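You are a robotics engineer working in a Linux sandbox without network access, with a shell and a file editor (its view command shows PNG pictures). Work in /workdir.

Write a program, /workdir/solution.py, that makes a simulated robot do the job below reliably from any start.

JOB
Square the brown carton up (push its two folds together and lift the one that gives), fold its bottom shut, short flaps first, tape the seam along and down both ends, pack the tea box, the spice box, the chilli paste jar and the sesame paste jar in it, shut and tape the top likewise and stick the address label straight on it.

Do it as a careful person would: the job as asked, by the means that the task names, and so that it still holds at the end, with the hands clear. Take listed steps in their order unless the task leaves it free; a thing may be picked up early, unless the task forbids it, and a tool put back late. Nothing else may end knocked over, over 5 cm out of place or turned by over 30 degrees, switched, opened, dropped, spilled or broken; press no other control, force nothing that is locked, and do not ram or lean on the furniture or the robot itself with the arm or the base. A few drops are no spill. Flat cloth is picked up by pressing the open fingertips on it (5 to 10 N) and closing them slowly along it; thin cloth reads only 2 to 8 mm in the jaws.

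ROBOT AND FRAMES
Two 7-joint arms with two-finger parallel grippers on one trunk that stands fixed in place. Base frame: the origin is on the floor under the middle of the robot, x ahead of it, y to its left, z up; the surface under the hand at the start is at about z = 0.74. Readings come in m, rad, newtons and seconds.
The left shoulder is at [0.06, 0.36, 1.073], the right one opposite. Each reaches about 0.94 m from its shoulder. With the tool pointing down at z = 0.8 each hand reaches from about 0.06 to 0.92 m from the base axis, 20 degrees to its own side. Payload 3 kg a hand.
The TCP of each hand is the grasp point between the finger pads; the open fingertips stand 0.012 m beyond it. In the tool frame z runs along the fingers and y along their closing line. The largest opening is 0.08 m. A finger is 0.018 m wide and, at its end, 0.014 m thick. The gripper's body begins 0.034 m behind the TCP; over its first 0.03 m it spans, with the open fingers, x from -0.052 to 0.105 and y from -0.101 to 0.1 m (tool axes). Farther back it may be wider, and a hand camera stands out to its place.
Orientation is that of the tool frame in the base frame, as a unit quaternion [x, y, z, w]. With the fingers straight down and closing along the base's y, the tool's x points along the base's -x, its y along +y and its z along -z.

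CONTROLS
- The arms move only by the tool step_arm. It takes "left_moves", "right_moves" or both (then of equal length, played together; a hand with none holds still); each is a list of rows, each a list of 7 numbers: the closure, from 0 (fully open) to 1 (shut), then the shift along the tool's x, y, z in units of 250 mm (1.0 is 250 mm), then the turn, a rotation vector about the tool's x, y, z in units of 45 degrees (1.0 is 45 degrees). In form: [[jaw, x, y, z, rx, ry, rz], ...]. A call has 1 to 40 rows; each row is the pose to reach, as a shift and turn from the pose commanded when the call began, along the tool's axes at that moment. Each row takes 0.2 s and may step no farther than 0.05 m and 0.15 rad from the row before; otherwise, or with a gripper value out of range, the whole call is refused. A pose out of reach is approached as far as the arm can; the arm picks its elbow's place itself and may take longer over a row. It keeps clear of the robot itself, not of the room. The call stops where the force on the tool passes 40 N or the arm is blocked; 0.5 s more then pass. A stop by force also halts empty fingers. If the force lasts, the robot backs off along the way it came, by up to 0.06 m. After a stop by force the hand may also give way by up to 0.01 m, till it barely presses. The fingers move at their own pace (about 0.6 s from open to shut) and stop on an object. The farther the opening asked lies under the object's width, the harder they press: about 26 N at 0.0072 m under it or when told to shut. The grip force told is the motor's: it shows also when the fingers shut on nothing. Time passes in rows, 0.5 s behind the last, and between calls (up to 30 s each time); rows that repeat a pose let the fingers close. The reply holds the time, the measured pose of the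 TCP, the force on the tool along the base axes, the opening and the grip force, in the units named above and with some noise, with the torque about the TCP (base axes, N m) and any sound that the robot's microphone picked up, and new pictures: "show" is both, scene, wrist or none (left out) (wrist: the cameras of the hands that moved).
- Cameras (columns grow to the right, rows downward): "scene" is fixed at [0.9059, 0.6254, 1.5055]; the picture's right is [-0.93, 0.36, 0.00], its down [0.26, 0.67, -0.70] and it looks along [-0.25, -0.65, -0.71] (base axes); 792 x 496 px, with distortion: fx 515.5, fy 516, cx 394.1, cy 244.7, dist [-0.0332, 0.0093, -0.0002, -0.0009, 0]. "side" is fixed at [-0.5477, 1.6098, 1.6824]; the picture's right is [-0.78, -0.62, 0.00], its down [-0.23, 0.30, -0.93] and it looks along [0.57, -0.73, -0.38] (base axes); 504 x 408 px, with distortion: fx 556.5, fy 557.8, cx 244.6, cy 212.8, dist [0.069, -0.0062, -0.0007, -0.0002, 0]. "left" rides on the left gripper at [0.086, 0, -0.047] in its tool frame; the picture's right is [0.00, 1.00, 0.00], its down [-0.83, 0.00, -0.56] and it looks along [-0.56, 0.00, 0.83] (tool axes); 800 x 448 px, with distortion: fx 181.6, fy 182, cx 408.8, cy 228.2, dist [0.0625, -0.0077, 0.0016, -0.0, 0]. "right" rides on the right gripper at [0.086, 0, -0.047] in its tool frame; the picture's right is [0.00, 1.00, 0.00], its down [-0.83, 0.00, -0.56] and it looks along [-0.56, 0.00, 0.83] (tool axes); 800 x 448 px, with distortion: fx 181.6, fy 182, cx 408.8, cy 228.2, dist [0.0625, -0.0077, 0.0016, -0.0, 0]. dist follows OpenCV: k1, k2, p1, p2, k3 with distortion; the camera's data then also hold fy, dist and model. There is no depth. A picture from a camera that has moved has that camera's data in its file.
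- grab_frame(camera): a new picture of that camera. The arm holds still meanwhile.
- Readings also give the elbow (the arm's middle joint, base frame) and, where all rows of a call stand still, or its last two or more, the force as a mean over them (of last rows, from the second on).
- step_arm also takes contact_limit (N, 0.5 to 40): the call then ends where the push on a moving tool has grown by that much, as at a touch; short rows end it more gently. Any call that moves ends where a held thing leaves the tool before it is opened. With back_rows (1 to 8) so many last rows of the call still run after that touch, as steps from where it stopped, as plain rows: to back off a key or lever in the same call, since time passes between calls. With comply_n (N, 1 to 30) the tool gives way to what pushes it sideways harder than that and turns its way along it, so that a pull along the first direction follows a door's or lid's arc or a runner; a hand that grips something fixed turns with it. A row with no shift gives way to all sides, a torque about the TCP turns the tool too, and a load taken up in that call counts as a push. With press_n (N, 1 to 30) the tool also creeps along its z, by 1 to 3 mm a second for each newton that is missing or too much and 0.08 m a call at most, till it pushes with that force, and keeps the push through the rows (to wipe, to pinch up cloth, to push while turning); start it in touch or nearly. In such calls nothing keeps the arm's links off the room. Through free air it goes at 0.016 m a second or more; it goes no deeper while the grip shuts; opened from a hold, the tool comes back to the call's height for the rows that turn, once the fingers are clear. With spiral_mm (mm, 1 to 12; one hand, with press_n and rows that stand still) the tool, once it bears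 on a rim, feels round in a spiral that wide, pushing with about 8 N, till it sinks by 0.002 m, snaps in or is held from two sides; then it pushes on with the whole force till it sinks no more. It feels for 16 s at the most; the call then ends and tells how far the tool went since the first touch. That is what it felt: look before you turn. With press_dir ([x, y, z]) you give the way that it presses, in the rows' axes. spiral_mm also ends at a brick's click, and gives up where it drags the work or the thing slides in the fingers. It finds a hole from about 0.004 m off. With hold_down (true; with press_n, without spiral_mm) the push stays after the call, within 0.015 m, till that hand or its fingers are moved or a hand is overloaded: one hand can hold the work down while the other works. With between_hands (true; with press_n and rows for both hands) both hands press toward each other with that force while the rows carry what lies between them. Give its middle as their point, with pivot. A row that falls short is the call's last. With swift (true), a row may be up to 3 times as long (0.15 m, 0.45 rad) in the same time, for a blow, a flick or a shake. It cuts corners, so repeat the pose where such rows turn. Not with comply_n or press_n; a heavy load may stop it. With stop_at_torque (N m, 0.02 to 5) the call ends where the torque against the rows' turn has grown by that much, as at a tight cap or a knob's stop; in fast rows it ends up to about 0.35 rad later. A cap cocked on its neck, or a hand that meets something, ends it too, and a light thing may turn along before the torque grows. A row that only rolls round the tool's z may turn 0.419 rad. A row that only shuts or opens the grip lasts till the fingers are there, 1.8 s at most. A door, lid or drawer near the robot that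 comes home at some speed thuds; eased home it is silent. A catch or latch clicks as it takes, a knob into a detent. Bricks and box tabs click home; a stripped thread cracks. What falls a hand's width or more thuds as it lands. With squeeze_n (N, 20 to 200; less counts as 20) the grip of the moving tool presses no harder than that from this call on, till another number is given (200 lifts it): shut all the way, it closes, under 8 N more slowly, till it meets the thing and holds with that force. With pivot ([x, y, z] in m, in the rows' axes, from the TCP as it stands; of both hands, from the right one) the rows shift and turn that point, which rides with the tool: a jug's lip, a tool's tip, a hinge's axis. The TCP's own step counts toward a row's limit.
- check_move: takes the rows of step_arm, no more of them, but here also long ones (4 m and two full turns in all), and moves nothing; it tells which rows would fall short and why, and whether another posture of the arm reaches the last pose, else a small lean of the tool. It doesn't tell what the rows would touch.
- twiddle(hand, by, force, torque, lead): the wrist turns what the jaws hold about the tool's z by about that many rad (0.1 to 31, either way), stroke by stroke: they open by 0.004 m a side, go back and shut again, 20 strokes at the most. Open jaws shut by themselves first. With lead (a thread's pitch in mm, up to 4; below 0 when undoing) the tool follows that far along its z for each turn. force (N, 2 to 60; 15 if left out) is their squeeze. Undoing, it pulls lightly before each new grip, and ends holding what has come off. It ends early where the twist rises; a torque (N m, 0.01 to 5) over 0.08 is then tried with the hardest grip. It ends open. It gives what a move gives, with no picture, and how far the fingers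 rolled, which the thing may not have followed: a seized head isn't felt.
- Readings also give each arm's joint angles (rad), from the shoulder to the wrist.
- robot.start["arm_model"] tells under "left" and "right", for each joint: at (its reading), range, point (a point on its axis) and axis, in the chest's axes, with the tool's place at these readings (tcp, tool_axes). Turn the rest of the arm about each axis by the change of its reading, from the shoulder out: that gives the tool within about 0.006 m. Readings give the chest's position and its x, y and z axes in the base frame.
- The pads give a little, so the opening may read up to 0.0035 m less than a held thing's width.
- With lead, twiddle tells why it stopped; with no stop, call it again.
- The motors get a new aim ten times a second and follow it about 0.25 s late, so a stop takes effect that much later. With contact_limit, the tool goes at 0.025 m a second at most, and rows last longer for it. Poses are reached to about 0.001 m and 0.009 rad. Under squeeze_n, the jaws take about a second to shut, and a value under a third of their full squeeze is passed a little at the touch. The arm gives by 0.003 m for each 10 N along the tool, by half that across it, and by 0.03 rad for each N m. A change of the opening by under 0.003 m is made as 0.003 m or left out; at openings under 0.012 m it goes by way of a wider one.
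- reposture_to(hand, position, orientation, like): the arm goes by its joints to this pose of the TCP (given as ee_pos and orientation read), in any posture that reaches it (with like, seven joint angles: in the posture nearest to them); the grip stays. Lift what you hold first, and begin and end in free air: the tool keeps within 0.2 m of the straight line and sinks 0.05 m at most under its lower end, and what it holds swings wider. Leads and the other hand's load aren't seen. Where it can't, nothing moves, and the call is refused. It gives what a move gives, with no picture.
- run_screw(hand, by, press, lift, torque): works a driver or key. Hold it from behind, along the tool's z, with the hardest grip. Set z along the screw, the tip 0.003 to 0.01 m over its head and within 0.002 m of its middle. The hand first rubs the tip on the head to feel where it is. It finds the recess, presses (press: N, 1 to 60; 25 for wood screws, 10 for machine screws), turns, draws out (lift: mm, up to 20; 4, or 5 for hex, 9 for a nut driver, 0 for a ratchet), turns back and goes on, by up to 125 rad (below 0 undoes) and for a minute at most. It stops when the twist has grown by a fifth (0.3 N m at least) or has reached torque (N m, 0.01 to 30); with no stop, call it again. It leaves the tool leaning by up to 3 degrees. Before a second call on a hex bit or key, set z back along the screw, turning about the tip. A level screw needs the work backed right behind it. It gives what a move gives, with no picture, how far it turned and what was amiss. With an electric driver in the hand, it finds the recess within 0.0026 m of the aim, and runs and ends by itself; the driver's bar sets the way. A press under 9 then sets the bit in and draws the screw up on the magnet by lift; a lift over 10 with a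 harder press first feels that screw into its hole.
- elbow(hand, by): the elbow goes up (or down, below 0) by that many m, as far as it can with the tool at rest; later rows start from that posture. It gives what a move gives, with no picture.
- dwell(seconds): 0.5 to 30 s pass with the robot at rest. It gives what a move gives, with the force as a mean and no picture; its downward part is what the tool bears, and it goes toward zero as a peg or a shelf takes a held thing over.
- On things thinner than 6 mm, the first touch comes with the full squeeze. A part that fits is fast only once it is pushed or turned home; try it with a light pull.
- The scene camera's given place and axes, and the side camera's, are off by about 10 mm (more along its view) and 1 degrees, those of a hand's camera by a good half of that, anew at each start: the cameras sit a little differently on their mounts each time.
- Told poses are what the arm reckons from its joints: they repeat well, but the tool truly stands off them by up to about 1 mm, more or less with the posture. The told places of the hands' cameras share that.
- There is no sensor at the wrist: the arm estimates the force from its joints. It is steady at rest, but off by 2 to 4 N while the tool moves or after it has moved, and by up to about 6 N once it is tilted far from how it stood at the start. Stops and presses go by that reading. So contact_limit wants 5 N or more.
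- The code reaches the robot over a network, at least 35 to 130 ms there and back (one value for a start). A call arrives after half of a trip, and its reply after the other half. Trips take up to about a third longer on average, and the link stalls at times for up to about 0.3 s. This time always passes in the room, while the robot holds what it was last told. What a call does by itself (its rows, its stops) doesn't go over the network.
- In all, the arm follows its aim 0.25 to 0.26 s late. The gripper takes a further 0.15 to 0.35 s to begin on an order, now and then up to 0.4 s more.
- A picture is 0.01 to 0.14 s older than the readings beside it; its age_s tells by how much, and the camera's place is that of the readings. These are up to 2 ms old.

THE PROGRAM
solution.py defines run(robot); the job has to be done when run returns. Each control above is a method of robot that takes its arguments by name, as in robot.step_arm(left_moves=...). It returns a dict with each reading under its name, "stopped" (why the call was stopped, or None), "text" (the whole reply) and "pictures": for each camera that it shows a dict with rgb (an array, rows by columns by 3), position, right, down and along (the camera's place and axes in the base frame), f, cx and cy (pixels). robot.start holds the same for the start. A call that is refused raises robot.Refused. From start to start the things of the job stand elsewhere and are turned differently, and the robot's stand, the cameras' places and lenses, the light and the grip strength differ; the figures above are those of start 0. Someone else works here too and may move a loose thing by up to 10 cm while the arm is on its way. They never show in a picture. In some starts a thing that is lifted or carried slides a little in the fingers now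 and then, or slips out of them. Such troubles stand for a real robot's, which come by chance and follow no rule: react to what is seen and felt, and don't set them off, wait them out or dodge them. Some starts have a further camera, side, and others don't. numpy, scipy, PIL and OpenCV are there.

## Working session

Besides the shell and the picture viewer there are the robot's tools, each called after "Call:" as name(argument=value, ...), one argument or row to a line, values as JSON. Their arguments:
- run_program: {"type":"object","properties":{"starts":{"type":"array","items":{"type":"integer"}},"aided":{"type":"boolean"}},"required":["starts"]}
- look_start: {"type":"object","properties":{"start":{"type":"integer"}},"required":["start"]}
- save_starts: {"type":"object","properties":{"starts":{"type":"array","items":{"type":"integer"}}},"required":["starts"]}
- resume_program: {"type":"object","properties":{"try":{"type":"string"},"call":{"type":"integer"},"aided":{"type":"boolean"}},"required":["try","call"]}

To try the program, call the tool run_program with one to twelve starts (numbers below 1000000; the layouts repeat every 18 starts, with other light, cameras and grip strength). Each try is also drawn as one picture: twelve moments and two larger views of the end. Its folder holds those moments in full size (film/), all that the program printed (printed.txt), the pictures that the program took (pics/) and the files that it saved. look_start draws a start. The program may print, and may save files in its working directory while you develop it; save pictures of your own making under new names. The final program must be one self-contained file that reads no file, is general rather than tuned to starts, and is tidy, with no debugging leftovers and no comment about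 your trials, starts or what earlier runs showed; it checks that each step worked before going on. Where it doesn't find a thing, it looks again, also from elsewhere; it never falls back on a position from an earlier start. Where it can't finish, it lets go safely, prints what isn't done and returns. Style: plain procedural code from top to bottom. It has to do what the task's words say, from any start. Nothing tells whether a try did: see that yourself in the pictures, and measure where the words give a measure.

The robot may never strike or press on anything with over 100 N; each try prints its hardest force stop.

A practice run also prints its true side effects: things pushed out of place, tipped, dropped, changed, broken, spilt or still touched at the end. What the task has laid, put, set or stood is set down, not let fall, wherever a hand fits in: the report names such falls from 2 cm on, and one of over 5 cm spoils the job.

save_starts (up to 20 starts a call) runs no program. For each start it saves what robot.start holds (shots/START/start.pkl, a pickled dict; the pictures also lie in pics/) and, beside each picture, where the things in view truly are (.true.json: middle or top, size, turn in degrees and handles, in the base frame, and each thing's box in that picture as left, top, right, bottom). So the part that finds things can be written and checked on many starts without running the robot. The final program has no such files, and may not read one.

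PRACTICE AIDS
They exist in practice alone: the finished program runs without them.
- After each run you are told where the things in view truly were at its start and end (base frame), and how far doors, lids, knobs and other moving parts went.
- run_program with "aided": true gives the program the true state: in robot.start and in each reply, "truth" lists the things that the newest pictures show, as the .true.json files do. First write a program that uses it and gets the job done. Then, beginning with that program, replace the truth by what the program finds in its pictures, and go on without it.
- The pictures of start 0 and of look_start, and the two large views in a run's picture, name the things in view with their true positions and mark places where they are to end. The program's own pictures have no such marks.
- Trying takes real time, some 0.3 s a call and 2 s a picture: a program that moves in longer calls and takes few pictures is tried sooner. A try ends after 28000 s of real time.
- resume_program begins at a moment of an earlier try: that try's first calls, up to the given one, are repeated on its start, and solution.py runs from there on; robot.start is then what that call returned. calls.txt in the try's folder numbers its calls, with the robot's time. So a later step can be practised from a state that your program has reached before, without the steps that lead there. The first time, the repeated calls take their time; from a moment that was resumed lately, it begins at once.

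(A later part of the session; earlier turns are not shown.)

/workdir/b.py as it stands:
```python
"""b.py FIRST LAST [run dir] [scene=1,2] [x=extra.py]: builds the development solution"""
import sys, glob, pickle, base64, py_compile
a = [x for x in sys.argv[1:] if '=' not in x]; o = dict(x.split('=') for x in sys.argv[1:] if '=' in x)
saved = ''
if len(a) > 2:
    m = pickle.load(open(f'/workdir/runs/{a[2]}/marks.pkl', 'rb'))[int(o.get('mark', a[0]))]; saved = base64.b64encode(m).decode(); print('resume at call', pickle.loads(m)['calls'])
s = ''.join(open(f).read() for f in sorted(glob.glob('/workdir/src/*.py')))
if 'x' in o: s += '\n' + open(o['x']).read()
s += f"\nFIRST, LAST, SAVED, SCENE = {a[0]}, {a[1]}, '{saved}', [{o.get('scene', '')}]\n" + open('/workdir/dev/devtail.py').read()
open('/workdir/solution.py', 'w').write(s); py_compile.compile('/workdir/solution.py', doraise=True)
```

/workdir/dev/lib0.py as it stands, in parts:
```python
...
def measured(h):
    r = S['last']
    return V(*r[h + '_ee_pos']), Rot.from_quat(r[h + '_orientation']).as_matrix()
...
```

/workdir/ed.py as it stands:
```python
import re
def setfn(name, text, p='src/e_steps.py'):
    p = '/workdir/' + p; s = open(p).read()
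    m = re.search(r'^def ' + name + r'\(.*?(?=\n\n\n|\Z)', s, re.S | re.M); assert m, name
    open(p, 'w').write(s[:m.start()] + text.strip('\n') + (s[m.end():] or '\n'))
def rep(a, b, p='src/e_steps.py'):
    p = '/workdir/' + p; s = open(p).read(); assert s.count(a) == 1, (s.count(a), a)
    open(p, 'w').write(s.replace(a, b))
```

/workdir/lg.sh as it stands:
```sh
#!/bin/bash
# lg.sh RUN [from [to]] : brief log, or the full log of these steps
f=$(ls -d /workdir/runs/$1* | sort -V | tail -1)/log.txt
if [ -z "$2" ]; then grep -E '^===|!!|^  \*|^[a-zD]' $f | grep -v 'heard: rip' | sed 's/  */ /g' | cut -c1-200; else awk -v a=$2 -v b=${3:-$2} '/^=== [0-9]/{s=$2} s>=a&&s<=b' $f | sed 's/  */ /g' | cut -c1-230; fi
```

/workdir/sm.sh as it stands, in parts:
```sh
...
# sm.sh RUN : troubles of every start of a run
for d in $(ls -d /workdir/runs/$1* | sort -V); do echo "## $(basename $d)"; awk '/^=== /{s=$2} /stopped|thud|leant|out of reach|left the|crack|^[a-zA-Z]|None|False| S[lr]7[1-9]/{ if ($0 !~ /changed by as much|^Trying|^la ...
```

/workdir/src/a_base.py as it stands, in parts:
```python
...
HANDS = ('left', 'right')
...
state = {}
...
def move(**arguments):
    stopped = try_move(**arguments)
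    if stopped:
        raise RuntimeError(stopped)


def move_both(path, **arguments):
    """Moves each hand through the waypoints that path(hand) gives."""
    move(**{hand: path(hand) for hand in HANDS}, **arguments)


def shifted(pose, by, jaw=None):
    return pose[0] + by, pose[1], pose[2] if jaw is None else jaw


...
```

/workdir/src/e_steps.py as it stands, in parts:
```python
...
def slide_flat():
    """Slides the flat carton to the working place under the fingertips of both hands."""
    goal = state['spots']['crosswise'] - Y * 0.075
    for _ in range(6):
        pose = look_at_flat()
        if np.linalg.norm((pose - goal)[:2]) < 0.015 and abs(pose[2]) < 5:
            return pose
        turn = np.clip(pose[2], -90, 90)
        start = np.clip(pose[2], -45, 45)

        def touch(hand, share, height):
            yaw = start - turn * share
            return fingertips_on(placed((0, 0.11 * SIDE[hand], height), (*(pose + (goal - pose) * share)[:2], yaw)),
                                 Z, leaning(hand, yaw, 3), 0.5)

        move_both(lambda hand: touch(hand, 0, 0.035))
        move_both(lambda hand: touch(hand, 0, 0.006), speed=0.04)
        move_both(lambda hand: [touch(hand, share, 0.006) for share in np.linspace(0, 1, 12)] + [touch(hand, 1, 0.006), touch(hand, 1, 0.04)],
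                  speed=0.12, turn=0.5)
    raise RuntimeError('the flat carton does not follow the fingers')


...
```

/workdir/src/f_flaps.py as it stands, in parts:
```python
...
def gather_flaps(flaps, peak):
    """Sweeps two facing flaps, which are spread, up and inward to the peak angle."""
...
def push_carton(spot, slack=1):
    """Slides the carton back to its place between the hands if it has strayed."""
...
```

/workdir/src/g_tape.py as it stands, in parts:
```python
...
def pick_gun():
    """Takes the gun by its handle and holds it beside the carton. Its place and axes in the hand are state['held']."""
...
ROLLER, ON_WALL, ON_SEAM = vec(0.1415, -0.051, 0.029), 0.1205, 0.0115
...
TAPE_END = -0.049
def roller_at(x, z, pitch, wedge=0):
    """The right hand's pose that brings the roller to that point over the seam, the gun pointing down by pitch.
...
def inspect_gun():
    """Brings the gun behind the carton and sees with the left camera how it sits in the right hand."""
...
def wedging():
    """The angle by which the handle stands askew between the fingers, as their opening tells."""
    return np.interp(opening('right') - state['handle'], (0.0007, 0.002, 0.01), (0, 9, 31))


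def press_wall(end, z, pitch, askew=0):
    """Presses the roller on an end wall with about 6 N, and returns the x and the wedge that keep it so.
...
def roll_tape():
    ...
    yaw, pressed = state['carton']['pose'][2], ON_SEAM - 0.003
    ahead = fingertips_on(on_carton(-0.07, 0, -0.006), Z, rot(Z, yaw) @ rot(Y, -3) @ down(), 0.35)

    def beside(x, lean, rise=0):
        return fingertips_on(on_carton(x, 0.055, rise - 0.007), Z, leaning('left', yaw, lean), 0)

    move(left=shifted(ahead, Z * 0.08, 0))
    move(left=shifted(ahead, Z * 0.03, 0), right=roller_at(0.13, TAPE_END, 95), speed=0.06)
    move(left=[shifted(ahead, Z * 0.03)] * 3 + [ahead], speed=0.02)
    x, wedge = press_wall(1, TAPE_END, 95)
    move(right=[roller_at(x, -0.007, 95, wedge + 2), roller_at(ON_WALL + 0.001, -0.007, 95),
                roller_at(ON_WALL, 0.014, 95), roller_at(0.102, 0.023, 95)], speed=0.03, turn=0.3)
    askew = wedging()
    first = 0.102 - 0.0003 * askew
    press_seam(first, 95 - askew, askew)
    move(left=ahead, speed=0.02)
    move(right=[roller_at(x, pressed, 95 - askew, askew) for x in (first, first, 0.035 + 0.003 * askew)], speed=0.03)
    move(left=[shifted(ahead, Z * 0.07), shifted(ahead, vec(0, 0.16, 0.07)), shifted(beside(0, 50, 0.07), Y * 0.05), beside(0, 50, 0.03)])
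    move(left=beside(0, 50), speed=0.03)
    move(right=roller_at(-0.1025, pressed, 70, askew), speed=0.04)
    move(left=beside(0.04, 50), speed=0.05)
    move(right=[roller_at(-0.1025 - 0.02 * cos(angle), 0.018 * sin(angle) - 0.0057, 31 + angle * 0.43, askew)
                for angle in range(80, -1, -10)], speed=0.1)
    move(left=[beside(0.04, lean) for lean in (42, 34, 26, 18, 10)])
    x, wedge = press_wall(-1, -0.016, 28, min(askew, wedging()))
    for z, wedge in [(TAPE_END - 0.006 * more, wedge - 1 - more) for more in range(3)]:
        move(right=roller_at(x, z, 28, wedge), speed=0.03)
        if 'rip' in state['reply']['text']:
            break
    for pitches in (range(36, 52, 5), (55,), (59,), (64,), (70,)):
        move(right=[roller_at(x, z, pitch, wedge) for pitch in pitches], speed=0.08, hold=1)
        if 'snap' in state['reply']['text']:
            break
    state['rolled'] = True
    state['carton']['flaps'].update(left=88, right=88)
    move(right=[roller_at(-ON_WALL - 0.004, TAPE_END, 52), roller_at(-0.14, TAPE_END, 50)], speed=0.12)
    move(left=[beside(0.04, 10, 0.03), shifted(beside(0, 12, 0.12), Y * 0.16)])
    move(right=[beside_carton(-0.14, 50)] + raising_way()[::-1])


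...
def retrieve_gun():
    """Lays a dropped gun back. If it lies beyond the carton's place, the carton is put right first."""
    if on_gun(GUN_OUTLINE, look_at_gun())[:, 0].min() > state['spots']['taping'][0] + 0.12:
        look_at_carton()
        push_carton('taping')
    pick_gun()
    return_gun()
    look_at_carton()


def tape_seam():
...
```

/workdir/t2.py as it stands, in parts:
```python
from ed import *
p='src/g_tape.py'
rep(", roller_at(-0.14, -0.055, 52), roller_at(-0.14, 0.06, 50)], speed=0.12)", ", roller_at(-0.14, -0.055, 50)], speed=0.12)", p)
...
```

```bash
cd /workdir && cat > e_tmp.py <<'E'
from ed import *
G='src/g_tape.py'
rep("""    x, wedge = press_wall(-1, -0.016, 28, min(askew, wedging()))
    for z, wedge in [(TAPE_END - 0.006 * more, wedge - 1 - more) for more in range(3)]:
        move(right=roller_at(x, z, 28, wedge), speed=0.03)
        if 'rip' in state['reply']['text']:
            break
    for pitches in (range(36, 52, 5), (55,), (59,), (64,), (70,)):
        move(right=[roller_at(x, z, pitch, wedge) for pitch in pitches], speed=0.08, hold=1)
""", """    for again in range(3):
        if again:
            move(right=roller_at(-ON_WALL - 0.004, TAPE_END, 28), speed=0.03)
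        x, wedge = press_wall(-1, -0.016, 28, min(askew, wedging()))
        move(right=roller_at(x, TAPE_END, 28, wedge - 1), speed=0.03)
        if 'rip' in state['reply']['text']:
            break
    for pitches in (range(36, 52, 5), (55,), (59,), (64,), (70,)):
        move(right=[roller_at(x, TAPE_END, pitch, wedge - 1) for pitch in pitches], speed=0.08, hold=1)
""", G)
E
python3 e_tmp.py; ./lg.sh 090_start37 18 | sed 's/ q-\?[0-9][^ ]* el[^ ]*//g; s/|C[^w]*w/w/' | grep -E '\* carton|^[a-zA-Z]|stopped|thud' | cut -c1-150;  ./lg.sh 090_start41 18 | sed 's/ q-\?[0-9][^ ]* el[^ ]*//g; s/|C[^w]*w/w/' | sed -n '/^\[359/,/^\[380/p' | cut -c1-150
```

```text
 * carton True 580,30 y-0.5 sk-2.2 45/49/85/85 (92 0) true 584,30,748 y180 t 87 b:90/90/./. t:48/43/89/88
[268] r:567,-463,848 e6,-266,-1 F-2,-0,-0 w0 !!stopped in row 5 (right hand): the held thing left the tool; the commanded pose is now the measured one
[278] r:565,-327,848 e4,-130,0 F-1,-1,-0 w0 !!stopped in row 8 (right hand): the held thing left the tool; the commanded pose is now the measured one 
gun in hand [ 0.1 -0.1 -0. ] 0.58
[305] r:733,28,1032 e1,-0,6 F-1,0,-4 w22 !!stopped in row 14 (right hand): the force on the tool changed by as much as was asked; the commanded pose n
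slid -5.0 0.0
[322] r:395,37,976 e-17,6,17 F-2,0,2 w27 !!stopped in row 2 (right hand): the force on the tool passed its limit at 48 N (the readings are from after 
failed move:136 < roll_tape:1794 < tape_seam:1838 < go:2096 RuntimeError: stopped in row 2 (right hand): the force on the tool passed its limit at 48 
Trying again to tape the top: stopped in row 2 (right hand): the force on the tool passed its limit at 48 N (the readings are from after the stop); th
[330] r:560,-489,781 e0,-0,11 F-2,-1,3 w22 !!stopped in row 3 (right hand): the force on the tool changed by as much as was asked; the commanded pose 
 * carton True 608,48 y10.7 sk-2.0 49/25/84/85 (97 0) true 612,49,748 y-170 t 87 b:./90/./90 t:25/49/88/91
 * carton True 582,30 y-0.3 sk-2.5 49/25/84/85 (95 -0) true 585,30,748 y180 t 87 b:90/90/./. t:25/48/88/89
gun in hand [ 0.1 -0.3 -0.6] 0.59
[360] l:514,33,868 e3,3,16 F1,2,4 w52 !!stopped in row 3 (left hand): the force on the tool passed its limit at 42 N (the readings are from after the 
failed move:136 < roll_tape:1772 < tape_seam:1838 < go:2096 RuntimeError: stopped in row 3 (left hand): the force on the tool passed its limit at 42 N
Trying again to tape the top: stopped in row 3 (left hand): the force on the tool passed its limit at 42 N (the readings are from after the stop); the
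 * carton True 581,13 y1.3 sk-2.2 49/35/84/84 (91 -0) true 584,13,748 y-179 t 87 b:90/90/./. t:35/48/88/89
 * carton True 581,28 y-0.3 sk-2.3 49/35/84/84 (94 -0) true 585,29,748 y180 t 87 b:90/90/./. t:35/48/88/89
gun in hand [ 0.7 -0.2 -0. ] 0.6
[405] r:733,27,1038 e0,-0,12 F-1,1,-4 w22 !!heard: rip; stopped in row 9 (right hand): the force on the tool changed by as much as was asked; the comm
slid 1.8 0.0
 * carton True 580,12 y7.6 sk-2.2 89/85/84/85 (95 0) true 583,12,748 y-172 t 87 b:90/././90 t:90/90/90/90
tape 4 4 4 5 5 7 7 7 7 7 7 7 7 7 7 0 0 0 0 0 0 5 6 7 6 6 6 7 6 6
failed tape_seam:1844 < go:2096 RuntimeError: the tape has gaps
Trying again to tape the top: the tape has gaps.
 * carton True 580,12 y7.6 sk-2.1 89/90/83/85 (97 -0) true 583,12,748 y-172 t 87 b:90/90/./. t:90/90/90/90
 * carton True 581,30 y-0.2 sk-2.2 88/85/83/85 (95 0) true 584,30,748 y180 t 87 b:90/90/./. t:90/90/90/90
gun in hand [ 0. 0.4 -0.4] 0.62
[475] r:733,29,1038 e0,0,12 F-0,-0,-3 w22 !!heard: rip; stopped in row 9 (right hand): the force on the tool changed by as much as was asked; the comm
slid 1.4 0.0
 * carton True 580,31 y0.4 sk-2.5 79/81/83/85 (93 0) true 584,32,748 y-180 t 87 b:90/90/./. t:90/90/90/90
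tape 4 4 4 4 5 7 7 7 7 7 7 7 7 7 7 5 5 6 6 7 6 6 7 7 7 7 7 7 7 7
 * carton True 581,31 y0.4 sk-2.3 79/82/84/85 (92 0) true 584,32,748 y-180 t 87 b:90/90/./. t:90/90/90/90
[359] r:330,31,954 e-4,-0,8 F-4,0,-2 w22 !!rol-83,0,23 T0.27 a1.5 
failed press_wall:1745 < roll_tape:1788 < tape_seam:1838 < go:2096 RuntimeError: the roller does not bear on the carton
Trying again to tape the top: the roller does not bear on the carton.
[360] l:620,85,1057 e0,-2,-3 F-2,-0,-0 w80 
[361] l:620,185,1057 e0,-2,-3 F-1,-2,0 w80 r:333,30,1074 e-1,-1,8 F-2,0,-3 w22 !!rol-80,-1,143 T0.37 a1.5 
[362] r:524,-196,951 e-2,1,2 F2,0,-4 w22 !!rol85,-258,-16 T0.30 a1.0 
[363] r:502,-196,866 e-5,1,2 F-0,0,-3 w22 !!rol102,-260,-29 T-0.13 a0.6 
[364] reposture_to r:507,-198,864 F-0,1,-3 w22 !!rol107,-261,-31 T-0.06 a0.3 
[365] r:509,-499,848 F1,2,-2 w22 !!rol114,-543,-45 T0.05 a-0.1 
[366] r:594,-499,781 F-1,3,-3 w22 !!rol206,-542,-64 T-0.27 a-0.1 
[367] r:595,-499,774 e1,-0,3 F-2,4,4 w22 !!rol206,-541,-72 T-0.35 a-0.1 
[368] r:594,-498,840 F-0,2,-1 w48 
[369] r:594,-475,910 F2,2,-0 w48 
[370] r:562,-476,909 F0,1,1 w80 w88 b:././90/. t:39/47/88/89
 * gun 660,-473 6.4 0.0 (175) true 659,-474,769 y6 t0 
[371] r:588,-475,910 F-0,1,-1 w80 w88 b:././90/. t:39/47/88/89
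 * gun 660,-473 6.4 0.0 (176) true 659,-474,769 y6 t0 
[372] r:620,-476,869 F0,3,-1 w48 
[373] reposture_to r:620,-476,869 F-1,3,1 w48 
[374] r:620,-495,769 F-1,2,0 w48 
[375] r:620,-495,769 F-1,2,-0 w22 !!rol231,-536,-76 T-0.29 a-0.1 
[376] r:507,-197,848 F1,1,-4 w22 !!rol106,-260,-45 T0.29 a0.1 
[377] r:507,-197,863 F-0,2,-4 w22 !!rol107,-260,-30 T0.16 a0.1 
[378] reposture_to r:507,-197,863 F0,2,-5 w22 !!rol107,-260,-30 T0.35 a0.1 
[379] r:509,-498,848 F0,2,-6 w22 !!rol113,-542,-46 T0.26 a0.1 
[380] r:594,-499,780 F-1,3,-4 w22 !!rol205,-542,-65 T0.16 a0.0 
```

```bash
cd /workdir && ./lg.sh 090_start37 18 | sed 's/ q-\?[0-9][^ ]* el[^ ]*//g; s/|C[^w]*w/w/' | sed -n '/^\[293/,/^\[324/p' | cut -c1-150; sed -n '296,298p;304p;310p' runs/090_start37/calls.txt | cut -c1-100; ls runs/090_start37/film
```

```text
[293] l:540,150,996 F0,-0,-0 w80 w87 b:././90/. t:48/43/89/88
gun in hand [ 0.1 -0.1 -0. ] 0.58
[294] l:508,27,933 e-1,-3,1 F-2,0,-0 w52 
[295] l:509,29,867 e-0,-1,3 F-2,-4,7 w52 r:760,28,976 F-1,0,-5 w22 !!rol130,0,-49 T0.19 a0.1 
[296] l:509,29,862 e-0,-1,9 F-7,0,23 w51 
[297] l:509,29,862 e-0,-1,9 F-7,0,23 w51 r:753,28,976 F-0,-1,-7 w22 !!rol123,-0,-49 T0.12 a0.0 
[298] l:509,29,862 e-0,-1,9 F-7,0,24 w51 r:751,28,977 F1,1,-6 w22 !!rol111,-0,-46 T-0.34 a-0.8 
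[299] l:509,29,862 e-0,-1,9 F-7,0,23 w51 r:748,27,976 F3,-1,-6 w22 !!heard: rip; rol111,-1,-47 T-0.63 a-1.4 
[300] l:509,29,862 e-0,-1,9 F-7,0,23 w51 r:745,27,978 F4,0,-5 w22 !!rol109,-1,-46 T-0.78 a-1.8 
[301] l:509,29,862 e-0,-1,9 F-7,0,23 w51 r:742,28,976 e2,-1,0 F4,-2,-4 w22 !!rol106,-1,-47 T-0.86 a-1.9 
[302] l:509,29,862 e-0,-1,9 F-7,0,23 w51 r:738,27,977 e2,-1,1 F4,-0,-6 w23 !!rol102,-1,-46 T-0.93 a-1.8 
[303] l:509,29,862 e-0,-1,9 F-6,0,23 w51 r:732,28,1048 F2,-0,-5 w22 !!heard: rip; rol105,-1,22 T-0.41 a-0.9 
[304] l:509,29,862 e-0,-1,9 F-7,0,23 w51 r:732,28,1048 F2,0,-6 w22 !!rol105,-1,22 T-0.38 a-0.9 
[305] r:733,28,1032 e1,-0,6 F-1,0,-4 w22 !!stopped in row 14 (right hand): the force on the tool changed by as much as was asked; the commanded pose n
slid -5.0 0.0
[306] l:510,29,861 e0,-1,9 F-6,-2,25 w52 
[307] l:510,29,861 e1,-1,8 F-5,-2,24 w52 r:667,28,1037 e2,-1,9 F7,-0,6 w28 !!rol44,1,15 T-1.44 a-2.4 
[308] l:581,96,882 e0,2,-1 F-3,5,6 w80 
[309] l:583,94,859 e2,-0,6 F-2,2,21 w80 
[310] l:583,94,859 e2,-0,6 F-2,1,20 w80 r:447,32,1037 e-2,1,4 F-0,2,-6 w22 !!heard: snap; rol-107,3,12 T0.25 a1.0 
[311] l:622,94,859 e2,-0,6 F-2,2,18 w80 
[312] l:622,94,859 e2,-0,6 F-1,2,18 w80 r:320,34,969 e-2,2,8 F-1,2,4 w22 !!rol-122,4,6 T-0.94 a-1.3 
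[313] l:623,86,858 e2,-0,6 F-1,-0,17 w80 
[314] l:623,86,858 e2,-0,6 F-0,-2,17 w80 r:312,34,952 e-3,2,9 F-5,1,5 w23 !!rol-124,3,-4 T-0.99 a-1.4 
[315] l:623,86,858 e2,-0,6 F0,-2,16 w80 r:312,34,950 e-6,3,7 F-12,1,4 w22 !!rol-119,3,2 T-0.42 a-0.2 
[316] l:624,87,858 e4,1,6 F5,-1,16 w79 r:309,36,919 e-9,4,9 F-18,3,7 w25 !!rol-118,6,-23 T-0.98 a-1.6 
[317] l:625,87,858 e4,1,6 F5,-1,16 w79 r:310,36,913 e-8,4,9 F-16,2,6 w26 !!rol-115,5,-26 T-1.07 a-1.8 
[318] l:625,87,858 e4,0,6 F6,-1,15 w79 r:309,36,907 e-9,4,8 F-16,2,6 w26 !!rol-114,5,-30 T-1.16 a-1.8 
[319] l:624,88,858 e4,2,6 F6,1,15 w79 r:367,34,956 e-7,2,11 F-17,-0,16 w28 !!rol-101,-1,-33 T-1.73 a-2.9 
[320] l:624,89,858 e4,2,6 F8,2,15 w79 r:379,34,963 e-7,2,13 F-19,-3,22 w28 !!rol-97,-2,-31 T-2.26 a-4.0 
[321] l:624,89,858 e4,3,6 F7,3,14 w79 r:390,34,971 e-6,3,16 F-21,-2,29 w28 !!rol-94,-3,-28 T-2.80 a-4.8 
[322] r:395,37,976 e-17,6,17 F-2,0,2 w27 !!stopped in row 2 (right hand): the force on the tool passed its limit at 48 N (the readings are from after 
failed move:136 < roll_tape:1794 < tape_seam:1838 < go:2096 RuntimeError: stopped in row 2 (right hand): the force on the tool passed its limit at 48 
Trying again to tape the top: stopped in row 2 (right hand): the force on the tool passed its limit at 48 N (the readings are from after the stop); th
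[323] l:625,90,1059 F-0,1,-0 w80 
[324] l:625,189,1059 F-1,1,-0 w80 r:398,36,1095 e3,-1,-2 F-1,-1,-5 w22 !!rol-91,-1,92 T0.31 a1.5 
296 709.1 s step_arm
297 710.3 s step_arm
298 711.7 s step_arm
304 720.7 s step_arm
310 741.3 s step_arm
00_0s.png
01_51s.png
02_94s.png
03_146s.png
04_212s.png
05_302s.png
06_424s.png
07_581s.png
08_798s.png
09_935s.png
10_1094s.png
11_1256s.png
```

```bash
cd /workdir && cat > e_tmp.py <<'E'
from ed import *
G='src/g_tape.py'
rep("""    move(left=[shifted(ahead, Z * 0.03)] * 3 + [ahead], speed=0.02)
""", """    move(left=[shifted(ahead, Z * 0.03)] * 3 + [ahead], speed=0.02)
    if measured('left')[0][2] > ahead[0][2] + 0.0085:
        raise RuntimeError('the flaps do not lie flat')
""", G)
rep("""        push_carton('taping')
        pick_gun()
        inspect_gun()
""", """        push_carton('taping')
        if min(state['carton']['flaps'][flap] for flap in HANDS) < 37:
            gather_flaps(HANDS, 95)
        pick_gun()
        inspect_gun()
""", G)
E
python3 e_tmp.py; ./lg.sh 090_start42 3 | sed 's/ q-\?[0-9][^ ]* el[^ ]*//g; s/|C[^w]*w/w/' | head -8 | cut -c1-170; ./lg.sh 090_start41 3 | sed 's/ q-\?[0-9][^ ]* el[^ ]*//g; s/|C[^w]*w/w/' | head -18 | cut -c1-170
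```

```text
=== 3 square the carton up t=109.7
[47] l:566,86,1000 F1,2,-2 w79 r:566,-213,1000 F-1,-2,1 w80 w2 b:0/0/0/-0 t:0/./0/.
[48] reposture_to l:566,86,1000 F-0,0,0 w79 
 * flat 586,-63 7.0 (86 85 51 3) true 577,10,742 y-83 t0 
[49] l:572,46,788 F0,-1,-2 w40 r:599,-173,788 F-0,-1,2 w40 
[50] l:573,47,764 e0,1,5 F0,0,-1 w40 r:599,-173,764 e0,0,6 F-2,-1,2 w40 !!stopped in row 4 (right hand): the force on the tool passed its limit at 40 N (the readings are 
failed move:136 < move_both:141 < slide_flat:1073 < square_up:1114 RuntimeError: stopped in row 4 (right hand): the force on the tool passed its limit at 40 N (the rea
Trying again to square the carton up: stopped in row 4 (right hand): the force on the tool passed its limit at 40 N (the readings are from after the stop); the commanded 
=== 3 square the carton up t=104.7
[47] l:575,19,1000 F-0,-1,-1 w80 r:576,-280,1000 F-1,1,1 w80 w2 b:0/0/0/-0 t:././0/-0
[48] reposture_to l:575,20,1000 F-1,-1,-2 w80 
 * flat 595,-129 0.1 (87 84 53 3) true 595,-55,742 y-90 t0 
[49] l:594,-18,787 F-2,-0,-0 w40 r:594,-240,788 F0,1,-1 w40 
[50] l:594,-18,763 e-0,-0,4 F-6,0,8 w40 r:595,-240,765 e-0,-0,6 F-3,-0,13 w40 
[51] l:560,75,792 F-1,-0,-1 w40 r:559,-147,792 F0,0,0 w40 
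[52] l:575,22,999 F-0,-1,-1 w80 r:575,-279,1000 F0,2,1 w80 w2 b:0/./0/. t:0/0/0/-0
 * flat 562,-34 -0.8 (86 95 50 3) true 563,38,742 y-91 t0 
[53] l:564,169,785 F-2,-0,0 w80 r:559,-240,787 F-1,1,2 w80 
[54] l:564,166,754 F-0,-1,-0 w80 r:559,-236,757 F-1,2,2 w80 
[55] l:565,155,754 e1,6,0 F-0,13,-0 w80 r:560,-226,757 e1,-7,0 F-1,-12,2 w80 
[56] l:566,290,758 e-0,-14,0 F-0,-1,-1 w80 r:562,26,863 e-0,-5,6 F-2,2,3 w80 !!stopped in row 38 (right hand): the force on the tool passed its limit at 40 N (the reading
failed move:136 < move_both:141 < push_folds:1105 < square_up:1118 RuntimeError: stopped in row 38 (right hand): the force on the tool passed its limit at 40 N (the re
Trying again to square the carton up: stopped in row 38 (right hand): the force on the tool passed its limit at 40 N (the readings are from after the stop); the commanded
[57] l:565,290,1061 F-1,-1,-0 w80 
[58] r:563,26,1060 F-1,1,0 w80 
[59] reposture_to l:550,360,1100 e-16,70,40 F-1,-0,-2 w80 
```

```bash
cd /workdir && cat > e_tmp.py <<'E'
from ed import *
rep("move_both(lambda hand: touch(hand, 0, 0.006), speed=0.04)", "move_both(lambda hand: touch(hand, 0, 0.006), speed=0.02)")
E
python3 e_tmp.py; python3 b.py 0 19; df -h /workdir | tail -1
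```

```text
/dev/vda        252G  2.6G   79G   4% /
```

Call:
run_program(
  starts=[50,51,52,53,54,55,56,57,58,59,60,61],
  aided=true,
)

```text
start 50: the program ran to its end; ended at 994 s after 403 calls; force stops 0; side effects: none; picture: runs/095_start50/film.png
truly, at the start (base frame, m): brown carton middle [0.657, -0.034, 0.742], turned -74.0 degrees; tea box middle [0.574, 0.186, 0.777], turned 140.0 degrees; brown carton inside top [0.615, -0.046, 0.818], turned -74.0 degrees; spice box middle [0.683, 0.288, 0.775], turned 163.0 degrees; chilli paste jar middle [0.664, 0.209, 0.777], turned -85.0 degrees; sesame paste jar middle [0.853, 0.311, 0.773], turned -172.0 degrees; address label middle [0.926, -0.34, 0.815], turned -88.0 degrees; brown carton back bottom flap middle [0.612, -0.203, 0.751], turned to 0.0 degrees (shut 90.0, open 0.0); brown carton back wall middle [0.698, -0.179, 0.751], turned to 178.0 degrees (shut 90.0, open 0.0); brown carton front bottom flap middle [0.572, -0.058, 0.742], turned to 0.0 degrees (shut 90.0, open 0.0); brown carton left bottom flap middle [0.568, -0.028, 0.748], turned to 0.0 degrees (shut 90.0, open 0.0); brown carton left wall middle [0.649, -0.005, 0.748], turned to 2.0 degrees (shut 90.0, open 0.0); brown carton back top flap middle [0.783, -0.155, 0.751], turned to 0.0 degrees (shut 90.0, open 0.0); brown carton front top flap middle [0.743, -0.011, 0.742], turned to 0.0 degrees (shut 90.0, open 0.0); brown carton left top flap middle [0.731, 0.017, 0.748], turned to 0.0 degrees (shut 90.0, open 0.0); red tape gun middle [0.697, -0.439, 0.769], turned 5.0 degrees
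truly, at the end (base frame, m): brown carton middle [0.602, -0.045, 0.792], turned 179.0 degrees; tea box middle [0.56, 0.065, 0.785], turned 89.0 degrees; brown carton inside top [0.604, 0.031, 0.748], turned 179.0 degrees; spice box middle [0.644, 0.064, 0.782], turned -91.0 degrees; chilli paste jar middle [0.645, -0.007, 0.784], turned -168.0 degrees; sesame paste jar middle [0.558, -0.005, 0.78], turned 101.0 degrees; address label middle [0.601, 0.065, 0.845], turned -90.0 degrees; red tape gun middle [0.711, -0.421, 0.769], turned 6.0 degrees; brown carton back top flap middle [0.598, 0.07, 0.843], turned to 90.2 degrees (shut 90.0, open 0.0); brown carton back wall middle [0.599, 0.108, 0.792], turned to 92.5 degrees (shut 90.0, open 0.0); brown carton right top flap middle [0.532, 0.034, 0.839], turned to 89.9 degrees (shut 90.0, open 0.0); brown carton left top flap middle [0.669, 0.029, 0.839], turned to 89.9 degrees (shut 90.0, open 0.0); brown carton front top flap middle [0.603, -0.007, 0.843], turned to 90.2 degrees (shut 90.0, open 0.0)
truly, parts that move: brown carton back bottom flap turns from 90 (shut) to 0 (open) degrees: 0 at the start, 0 to 90.3 on the way, 90 at the end; brown carton back wall turns from 90 (shut) to 0 (open) degrees: 178 at the start, 46.5 to 178 on the way, 92.5 at the end; brown carton front bottom flap turns from 90 (shut) to 0 (open) degrees: 0 at the start, 0 to 90.4 on the way, 90 at the end; brown carton left bottom flap turns from 90 (shut) to 0 (open) degrees: 0 at the start, 0 to 110.7 on the way, 89.7 at the end; brown carton left wall turns from 90 (shut) to 0 (open) degrees: 2 at the start, 2 to 133.5 on the way, 87.5 at the end; brown carton back top flap turns from 90 (shut) to 0 (open) degrees: 0 at the start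, -100.2 to 90.3 on the way, 90.2 at the end; brown carton front top flap turns from 90 (shut) to 0 (open) degrees: 0 at the start, -100.6 to 90.3 on the way, 90.2 at the end; brown carton left top flap turns from 90 (shut) to 0 (open) degrees: 0 at the start, -101.3 to 102.5 on the way, 89.9 at the end

start 51: the program ran to its end; ended at 997 s after 411 calls; force stops 0; side effects: none; picture: runs/095_start51/film.png
truly, at the start (base frame, m): brown carton middle [0.626, -0.036, 0.742], turned -112.0 degrees; tea box middle [0.746, 0.101, 0.777], turned -85.0 degrees; brown carton inside top [0.585, -0.02, 0.818], turned -112.0 degrees; spice box middle [0.699, 0.339, 0.775], turned 161.0 degrees; chilli paste jar middle [0.704, 0.268, 0.777], turned 176.0 degrees; sesame paste jar middle [0.796, 0.208, 0.773], turned -28.0 degrees; address label middle [0.8, -0.31, 0.815], turned -90.0 degrees; brown carton back wall middle [0.57, -0.175, 0.751], turned to 178.0 degrees (shut 90.0, open 0.0); brown carton back bottom flap middle [0.488, -0.142, 0.751], turned to 0.0 degrees (shut 90.0, open 0.0); brown carton right bottom flap middle [0.48, -0.171, 0.744], turned to -0.0 degrees (shut 90.0, open 0.0); brown carton back top flap middle [0.653, -0.208, 0.751], turned to 0.0 degrees (shut 90.0, open 0.0); red tape gun middle [0.629, -0.448, 0.769], turned 5.0 degrees; brown carton front bottom flap middle [0.544, -0.003, 0.742], turned to 0.0 degrees (shut 90.0, open 0.0); brown carton left wall middle [0.638, -0.008, 0.748], turned to 2.0 degrees (shut 90.0, open 0.0); brown carton front top flap middle [0.709, -0.069, 0.742], turned to 0.0 degrees (shut 90.0, open 0.0); brown carton left bottom flap middle [0.559, 0.024, 0.748], turned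 to 0.0 degrees (shut 90.0, open 0.0)
truly, at the end (base frame, m): brown carton middle [0.584, -0.043, 0.792], turned -179.0 degrees; tea box middle [0.537, 0.067, 0.785], turned -89.0 degrees; brown carton inside top [0.583, 0.033, 0.748], turned -179.0 degrees; spice box middle [0.623, 0.068, 0.782], turned 91.0 degrees; chilli paste jar middle [0.624, -0.004, 0.784], turned 89.0 degrees; sesame paste jar middle [0.537, -0.006, 0.78], turned -19.0 degrees; address label middle [0.577, 0.066, 0.845], turned -89.0 degrees; red tape gun middle [0.647, -0.435, 0.769], turned 3.0 degrees; brown carton back top flap middle [0.576, 0.072, 0.843], turned to 90.2 degrees (shut 90.0, open 0.0); brown carton back wall middle [0.575, 0.11, 0.792], turned to 92.6 degrees (shut 90.0, open 0.0); brown carton right top flap middle [0.511, 0.034, 0.839], turned to 89.9 degrees (shut 90.0, open 0.0); brown carton left top flap middle [0.648, 0.033, 0.839], turned to 89.9 degrees (shut 90.0, open 0.0); label feeder middle [0.826, -0.31, 0.777], turned -90.0 degrees; brown carton front top flap middle [0.583, -0.005, 0.843], turned to 90.1 degrees (shut 90.0, open 0.0)
truly, parts that move: brown carton back wall turns from 90 (shut) to 0 (open) degrees: 178 at the start, 45 to 178 on the way, 92.6 at the end; brown carton back bottom flap turns from 90 (shut) to 0 (open) degrees: 0 at the start, -0.2 to 90.3 on the way, 90 at the end; brown carton right bottom flap turns from 90 (shut) to 0 (open) degrees: -0 at the start, -0 to 107.6 on the way, 89.7 at the end; brown carton back top flap turns from 90 (shut) to 0 (open) degrees: 0 at the start, -100.7 to 90.3 on the way, 90.2 at the end; brown carton front bottom flap turns from 90 (shut) to 0 (open) degrees: 0 at the start, -0.1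 to 90.3 on the way, 90 at the end; brown carton left wall turns from 90 (shut) to 0 (open) degrees: 2 at the start, 2 to 135 on the way, 87.4 at the end; brown carton front top flap turns from 90 (shut) to 0 (open) degrees: 0 at the start, -101.6 to 90.3 on the way, 90.1 at the end; brown carton left bottom flap turns from 90 (shut) to 0 (open) degrees: 0 at the start, 0 to 111.9 on the way, 89.7 at the end

start 52: the program ran to its end; ended at 836 s after 338 calls; force stops 0; side effects: none; picture: runs/095_start52/film.png
truly, at the start (base frame, m): brown carton middle [0.588, -0.112, 0.742], turned -84.0 degrees; tea box middle [0.584, 0.057, 0.777], turned 99.0 degrees; brown carton inside top [0.544, -0.116, 0.819], turned -84.0 degrees; spice box middle [0.471, 0.187, 0.775], turned 24.0 degrees; chilli paste jar middle [0.677, 0.174, 0.777], turned 82.0 degrees; sesame paste jar middle [0.791, 0.091, 0.773], turned 139.0 degrees; address label middle [0.878, -0.414, 0.815], turned -122.0 degrees; brown carton back bottom flap middle [0.515, -0.27, 0.751], turned to 0.0 degrees (shut 90.0, open 0.0); brown carton back wall middle [0.603, -0.261, 0.751], turned to 178.0 degrees (shut 90.0, open 0.0); brown carton front bottom flap middle [0.5, -0.121, 0.742], turned to 0.0 degrees (shut 90.0, open 0.0); brown carton left bottom flap middle [0.501, -0.09, 0.748], turned to 0.0 degrees (shut 90.0, open 0.0); brown carton left wall middle [0.585, -0.082, 0.748], turned to 2.0 degrees (shut 90.0, open 0.0); brown carton left top flap middle [0.67, -0.073, 0.748], turned to 0.0 degrees (shut 90.0, open 0.0); brown carton back top flap middle [0.691, -0.252, 0.751], turned to 0.0 degrees (shut 90.0, open 0.0); red tape gun middle [0.633, -0.437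, 0.769], turned 22.0 degrees; brown carton front top flap middle [0.676, -0.103, 0.742], turned to 0.0 degrees (shut 90.0, open 0.0)
truly, at the end (base frame, m): brown carton middle [0.584, -0.046, 0.792], turned -180.0 degrees; tea box middle [0.537, 0.064, 0.785], turned 90.0 degrees; spice box middle [0.623, 0.063, 0.782], turned -90.0 degrees; chilli paste jar middle [0.626, -0.006, 0.784], turned 87.0 degrees; sesame paste jar middle [0.538, -0.008, 0.78], turned 143.0 degrees; address label middle [0.581, 0.064, 0.845], turned -90.0 degrees; red tape gun middle [0.634, -0.419, 0.769], turned 23.0 degrees; brown carton back top flap middle [0.578, 0.07, 0.843], turned to 90.2 degrees (shut 90.0, open 0.0); brown carton back wall middle [0.578, 0.108, 0.792], turned to 92.5 degrees (shut 90.0, open 0.0); brown carton right top flap middle [0.512, 0.032, 0.839], turned to 89.9 degrees (shut 90.0, open 0.0); brown carton left top flap middle [0.65, 0.03, 0.839], turned to 89.9 degrees (shut 90.0, open 0.0); brown carton front top flap middle [0.584, -0.008, 0.843], turned to 90.2 degrees (shut 90.0, open 0.0)
truly, parts that move: brown carton back bottom flap turns from 90 (shut) to 0 (open) degrees: 0 at the start, 0 to 90.3 on the way, 90 at the end; brown carton back wall turns from 90 (shut) to 0 (open) degrees: 178 at the start, 45 to 178 on the way, 92.5 at the end; brown carton front bottom flap turns from 90 (shut) to 0 (open) degrees: 0 at the start, 0 to 90.4 on the way, 90 at the end; brown carton left bottom flap turns from 90 (shut) to 0 (open) degrees: 0 at the start, 0 to 112.7 on the way, 89.7 at the end; brown carton left wall turns from 90 (shut) to 0 (open) degrees: 2 at the start, 2 to 135 on the way, 87.5 at the end; brown carton left top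 flap turns from 90 (shut) to 0 (open) degrees: 0 at the start, -101 to 102.5 on the way, 89.9 at the end; brown carton back top flap turns from 90 (shut) to 0 (open) degrees: 0 at the start, -100.4 to 90.3 on the way, 90.2 at the end; brown carton front top flap turns from 90 (shut) to 0 (open) degrees: 0 at the start, -101.1 to 90.3 on the way, 90.2 at the end

start 53: the program ran to its end; ended at 857 s after 341 calls; force stops 0; side effects: none; picture: runs/095_start53/film.png
truly, at the start (base frame, m): brown carton middle [0.711, 0.014, 0.742], turned -113.0 degrees; tea box middle [0.743, 0.357, 0.777], turned -82.0 degrees; brown carton inside top [0.67, 0.032, 0.818], turned -113.0 degrees; spice box middle [0.54, 0.298, 0.775], turned 98.0 degrees; chilli paste jar middle [0.704, 0.253, 0.777], turned 12.0 degrees; sesame paste jar middle [0.866, 0.17, 0.773], turned 90.0 degrees; address label middle [0.9, -0.26, 0.815], turned -90.0 degrees; brown carton right bottom flap middle [0.562, -0.118, 0.744], turned to -0.0 degrees (shut 90.0, open 0.0); brown carton back wall middle [0.652, -0.124, 0.751], turned to 178.0 degrees (shut 90.0, open 0.0); brown carton back bottom flap middle [0.57, -0.089, 0.751], turned to 0.0 degrees (shut 90.0, open 0.0); brown carton back top flap middle [0.734, -0.159, 0.751], turned to 0.0 degrees (shut 90.0, open 0.0); red tape gun middle [0.729, -0.398, 0.769], turned 5.0 degrees; brown carton front bottom flap middle [0.629, 0.049, 0.742], turned to 0.0 degrees (shut 90.0, open 0.0); brown carton left wall middle [0.723, 0.042, 0.748], turned to 2.0 degrees (shut 90.0, open 0.0); brown carton front top flap middle [0.793, -0.021, 0.742], turned to 0.0 degrees (shut 90.0, open 0.0); brown carton left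 bottom flap middle [0.645, 0.075, 0.748], turned to 0.0 degrees (shut 90.0, open 0.0)
truly, at the end (base frame, m): brown carton middle [0.603, -0.045, 0.792], turned 179.0 degrees; tea box middle [0.56, 0.068, 0.785], turned -91.0 degrees; brown carton inside top [0.604, 0.031, 0.748], turned 179.0 degrees; spice box middle [0.644, 0.064, 0.782], turned 89.0 degrees; chilli paste jar middle [0.646, -0.007, 0.784], turned 6.0 degrees; sesame paste jar middle [0.559, -0.005, 0.78], turned -118.0 degrees; address label middle [0.601, 0.064, 0.845], turned -92.0 degrees; brown carton back top flap middle [0.599, 0.07, 0.843], turned to 90.2 degrees (shut 90.0, open 0.0); red tape gun middle [0.729, -0.393, 0.769], turned 5.0 degrees; brown carton back wall middle [0.6, 0.108, 0.792], turned to 92.6 degrees (shut 90.0, open 0.0); brown carton right top flap middle [0.533, 0.035, 0.839], turned to 89.9 degrees (shut 90.0, open 0.0); brown carton left top flap middle [0.67, 0.028, 0.839], turned to 89.9 degrees (shut 90.0, open 0.0); brown carton front top flap middle [0.604, -0.007, 0.843], turned to 90.2 degrees (shut 90.0, open 0.0)
truly, parts that move: brown carton right bottom flap turns from 90 (shut) to 0 (open) degrees: -0 at the start, -0 to 111.3 on the way, 89.7 at the end; brown carton back wall turns from 90 (shut) to 0 (open) degrees: 178 at the start, 45 to 178 on the way, 92.6 at the end; brown carton back bottom flap turns from 90 (shut) to 0 (open) degrees: 0 at the start, 0 to 90.3 on the way, 90 at the end; brown carton back top flap turns from 90 (shut) to 0 (open) degrees: 0 at the start, -100.8 to 90.3 on the way, 90.2 at the end; brown carton front bottom flap turns from 90 (shut) to 0 (open) degrees: 0 at the start, 0 to 90.3 on the way, 90 at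 the end; brown carton left wall turns from 90 (shut) to 0 (open) degrees: 2 at the start, 2 to 135 on the way, 87.4 at the end; brown carton front top flap turns from 90 (shut) to 0 (open) degrees: 0 at the start, -100.7 to 90.3 on the way, 90.2 at the end; brown carton left bottom flap turns from 90 (shut) to 0 (open) degrees: 0 at the start, 0 to 110.6 on the way, 89.7 at the end

start 54: the program ran to its end; ended at 848 s after 341 calls; force stops 0; side effects: none; picture: runs/095_start54/film.png
truly, at the start (base frame, m): brown carton middle [0.626, 0.048, 0.742], turned -62.0 degrees; tea box middle [0.836, 0.203, 0.777], turned -18.0 degrees; brown carton inside top [0.587, 0.028, 0.818], turned -62.0 degrees; spice box middle [0.665, 0.35, 0.775], turned 113.0 degrees; chilli paste jar middle [0.686, 0.228, 0.777], turned 111.0 degrees; sesame paste jar middle [0.565, 0.314, 0.773], turned 84.0 degrees; address label middle [0.811, -0.238, 0.815], turned -106.0 degrees; brown carton back bottom flap middle [0.617, -0.126, 0.751], turned to 0.0 degrees (shut 90.0, open 0.0); brown carton back wall middle [0.696, -0.084, 0.751], turned to 178.0 degrees (shut 90.0, open 0.0); brown carton front bottom flap middle [0.547, 0.007, 0.742], turned to 0.0 degrees (shut 90.0, open 0.0); brown carton left bottom flap middle [0.537, 0.036, 0.748], turned to 0.0 degrees (shut 90.0, open 0.0); brown carton left wall middle [0.612, 0.075, 0.748], turned to 2.0 degrees (shut 90.0, open 0.0); brown carton back top flap middle [0.774, -0.043, 0.751], turned to 0.0 degrees (shut 90.0, open 0.0); label feeder middle [0.836, -0.245, 0.777], turned -106.0 degrees; brown carton front top flap middle [0.705, 0.09, 0.742], turned to 0.0 degrees (shut 90.0,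 open 0.0); brown carton left top flap middle [0.687, 0.114, 0.748], turned to 0.0 degrees (shut 90.0, open 0.0)
truly, at the end (base frame, m): brown carton middle [0.602, -0.046, 0.792], turned 179.0 degrees; tea box middle [0.557, 0.066, 0.785], turned -91.0 degrees; brown carton inside top [0.603, 0.031, 0.748], turned 179.0 degrees; spice box middle [0.644, 0.063, 0.782], turned 88.0 degrees; chilli paste jar middle [0.644, -0.008, 0.784], turned 106.0 degrees; sesame paste jar middle [0.557, -0.005, 0.78], turned 80.0 degrees; address label middle [0.602, 0.064, 0.845], turned -91.0 degrees; red tape gun middle [0.718, -0.404, 0.769], turned -3.0 degrees; brown carton back top flap middle [0.598, 0.07, 0.843], turned to 90.2 degrees (shut 90.0, open 0.0); brown carton back wall middle [0.599, 0.108, 0.792], turned to 92.6 degrees (shut 90.0, open 0.0); brown carton right top flap middle [0.531, 0.034, 0.839], turned to 89.9 degrees (shut 90.0, open 0.0); brown carton left top flap middle [0.669, 0.028, 0.839], turned to 89.9 degrees (shut 90.0, open 0.0); brown carton front top flap middle [0.603, -0.008, 0.843], turned to 90.2 degrees (shut 90.0, open 0.0); label feeder middle [0.836, -0.245, 0.777], turned -106.0 degrees
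truly, parts that move: brown carton back bottom flap turns from 90 (shut) to 0 (open) degrees: 0 at the start, 0 to 90.3 on the way, 90 at the end; brown carton back wall turns from 90 (shut) to 0 (open) degrees: 178 at the start, 45 to 178 on the way, 92.6 at the end; brown carton front bottom flap turns from 90 (shut) to 0 (open) degrees: 0 at the start, 0 to 90.4 on the way, 90 at the end; brown carton left bottom flap turns from 90 (shut) to 0 (open) degrees: 0 at the start, 0 to 112.5 on the way, 89.7 at the end; brown carton left wall turns from 90 (shut) to 0 (open) degrees: 2 at the start, 2 to 135 on the way, 87.4 at the end; brown carton back top flap turns from 90 (shut) to 0 (open) degrees: 0 at the start, -100.2 to 90.3 on the way, 90.2 at the end; brown carton front top flap turns from 90 (shut) to 0 (open) degrees: 0 at the start, -101.4 to 90.3 on the way, 90.2 at the end; brown carton left top flap turns from 90 (shut) to 0 (open) degrees: 0 at the start, -101.4 to 102.5 on the way, 89.9 at the end

start 55: the program ran to its end; ended at 846 s after 339 calls; force stops 0; side effects: none; picture: runs/095_start55/film.png
truly, at the start (base frame, m): brown carton middle [0.618, -0.026, 0.742], turned -105.0 degrees; tea box middle [0.678, 0.196, 0.777], turned -18.0 degrees; brown carton inside top [0.575, -0.015, 0.818], turned -105.0 degrees; spice box middle [0.817, 0.13, 0.775], turned -100.0 degrees; chilli paste jar middle [0.463, 0.158, 0.777], turned 2.0 degrees; sesame paste jar middle [0.793, -0.057, 0.773], turned -4.0 degrees; address label middle [0.855, -0.383, 0.815], turned -80.0 degrees; brown carton back wall middle [0.58, -0.171, 0.751], turned to 178.0 degrees (shut 90.0, open 0.0); brown carton back top flap middle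 [0.666, -0.193, 0.751], turned to 0.0 degrees (shut 90.0, open 0.0); brown carton left bottom flap middle [0.544, 0.025, 0.748], turned to 0.0 degrees (shut 90.0, open 0.0); brown carton back bottom flap middle [0.494, -0.148, 0.751], turned to 0.0 degrees (shut 90.0, open 0.0); red tape gun middle [0.59, -0.48, 0.769], turned 15.0 degrees; brown carton front bottom flap middle [0.532, -0.003, 0.742], turned to 0.0 degrees (shut 90.0, open 0.0); brown carton left wall middle [0.626, 0.003, 0.748], turned to 2.0 degrees (shut 90.0, open 0.0); brown carton front top flap middle [0.704, -0.048, 0.742], turned to 0.0 degrees (shut 90.0, open 0.0); brown carton left top flap middle [0.708, -0.018, 0.748], turned to 0.0 degrees (shut 90.0, open 0.0)
truly, at the end (base frame, m): brown carton middle [0.581, -0.047, 0.792], turned -179.0 degrees; tea box middle [0.534, 0.061, 0.785], turned -88.0 degrees; brown carton inside top [0.579, 0.029, 0.748], turned -179.0 degrees; spice box middle [0.618, 0.065, 0.782], turned -88.0 degrees; chilli paste jar middle [0.624, -0.008, 0.784], turned 0.0 degrees; sesame paste jar middle [0.538, -0.012, 0.78], turned 121.0 degrees; address label middle [0.573, 0.062, 0.845], turned -88.0 degrees; red tape gun middle [0.599, -0.463, 0.769], turned 15.0 degrees; brown carton back top flap middle [0.572, 0.068, 0.843], turned to 90.2 degrees (shut 90.0, open 0.0); brown carton back wall middle [0.571, 0.106, 0.792], turned to 92.6 degrees (shut 90.0, open 0.0); brown carton right top flap middle [0.508, 0.029, 0.839], turned to 89.9 degrees (shut 90.0, open 0.0); brown carton left top flap middle [0.645, 0.029, 0.839], turned to 89.9 degrees (shut 90.0, open 0.0); brown carton front top flap middle [0.58, -0.009, 0.843], turned to 90.2 degrees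 (shut 90.0, open 0.0)
truly, parts that move: brown carton back wall turns from 90 (shut) to 0 (open) degrees: 178 at the start, 45 to 178 on the way, 92.6 at the end; brown carton back top flap turns from 90 (shut) to 0 (open) degrees: 0 at the start, -100 to 90.3 on the way, 90.2 at the end; brown carton left bottom flap turns from 90 (shut) to 0 (open) degrees: 0 at the start, 0 to 112 on the way, 89.7 at the end; brown carton back bottom flap turns from 90 (shut) to 0 (open) degrees: 0 at the start, 0 to 90.3 on the way, 90 at the end; brown carton front bottom flap turns from 90 (shut) to 0 (open) degrees: 0 at the start, 0 to 90.3 on the way, 90 at the end; brown carton left wall turns from 90 (shut) to 0 (open) degrees: 2 at the start, 2 to 135 on the way, 87.4 at the end; brown carton front top flap turns from 90 (shut) to 0 (open) degrees: 0 at the start, -101.8 to 90.3 on the way, 90.2 at the end; brown carton left top flap turns from 90 (shut) to 0 (open) degrees: 0 at the start, -101.9 to 102.5 on the way, 89.9 at the end

start 56: the program ran to its end; ended at 914 s after 363 calls; force stops 0; side effects: none; picture: runs/095_start56/film.png
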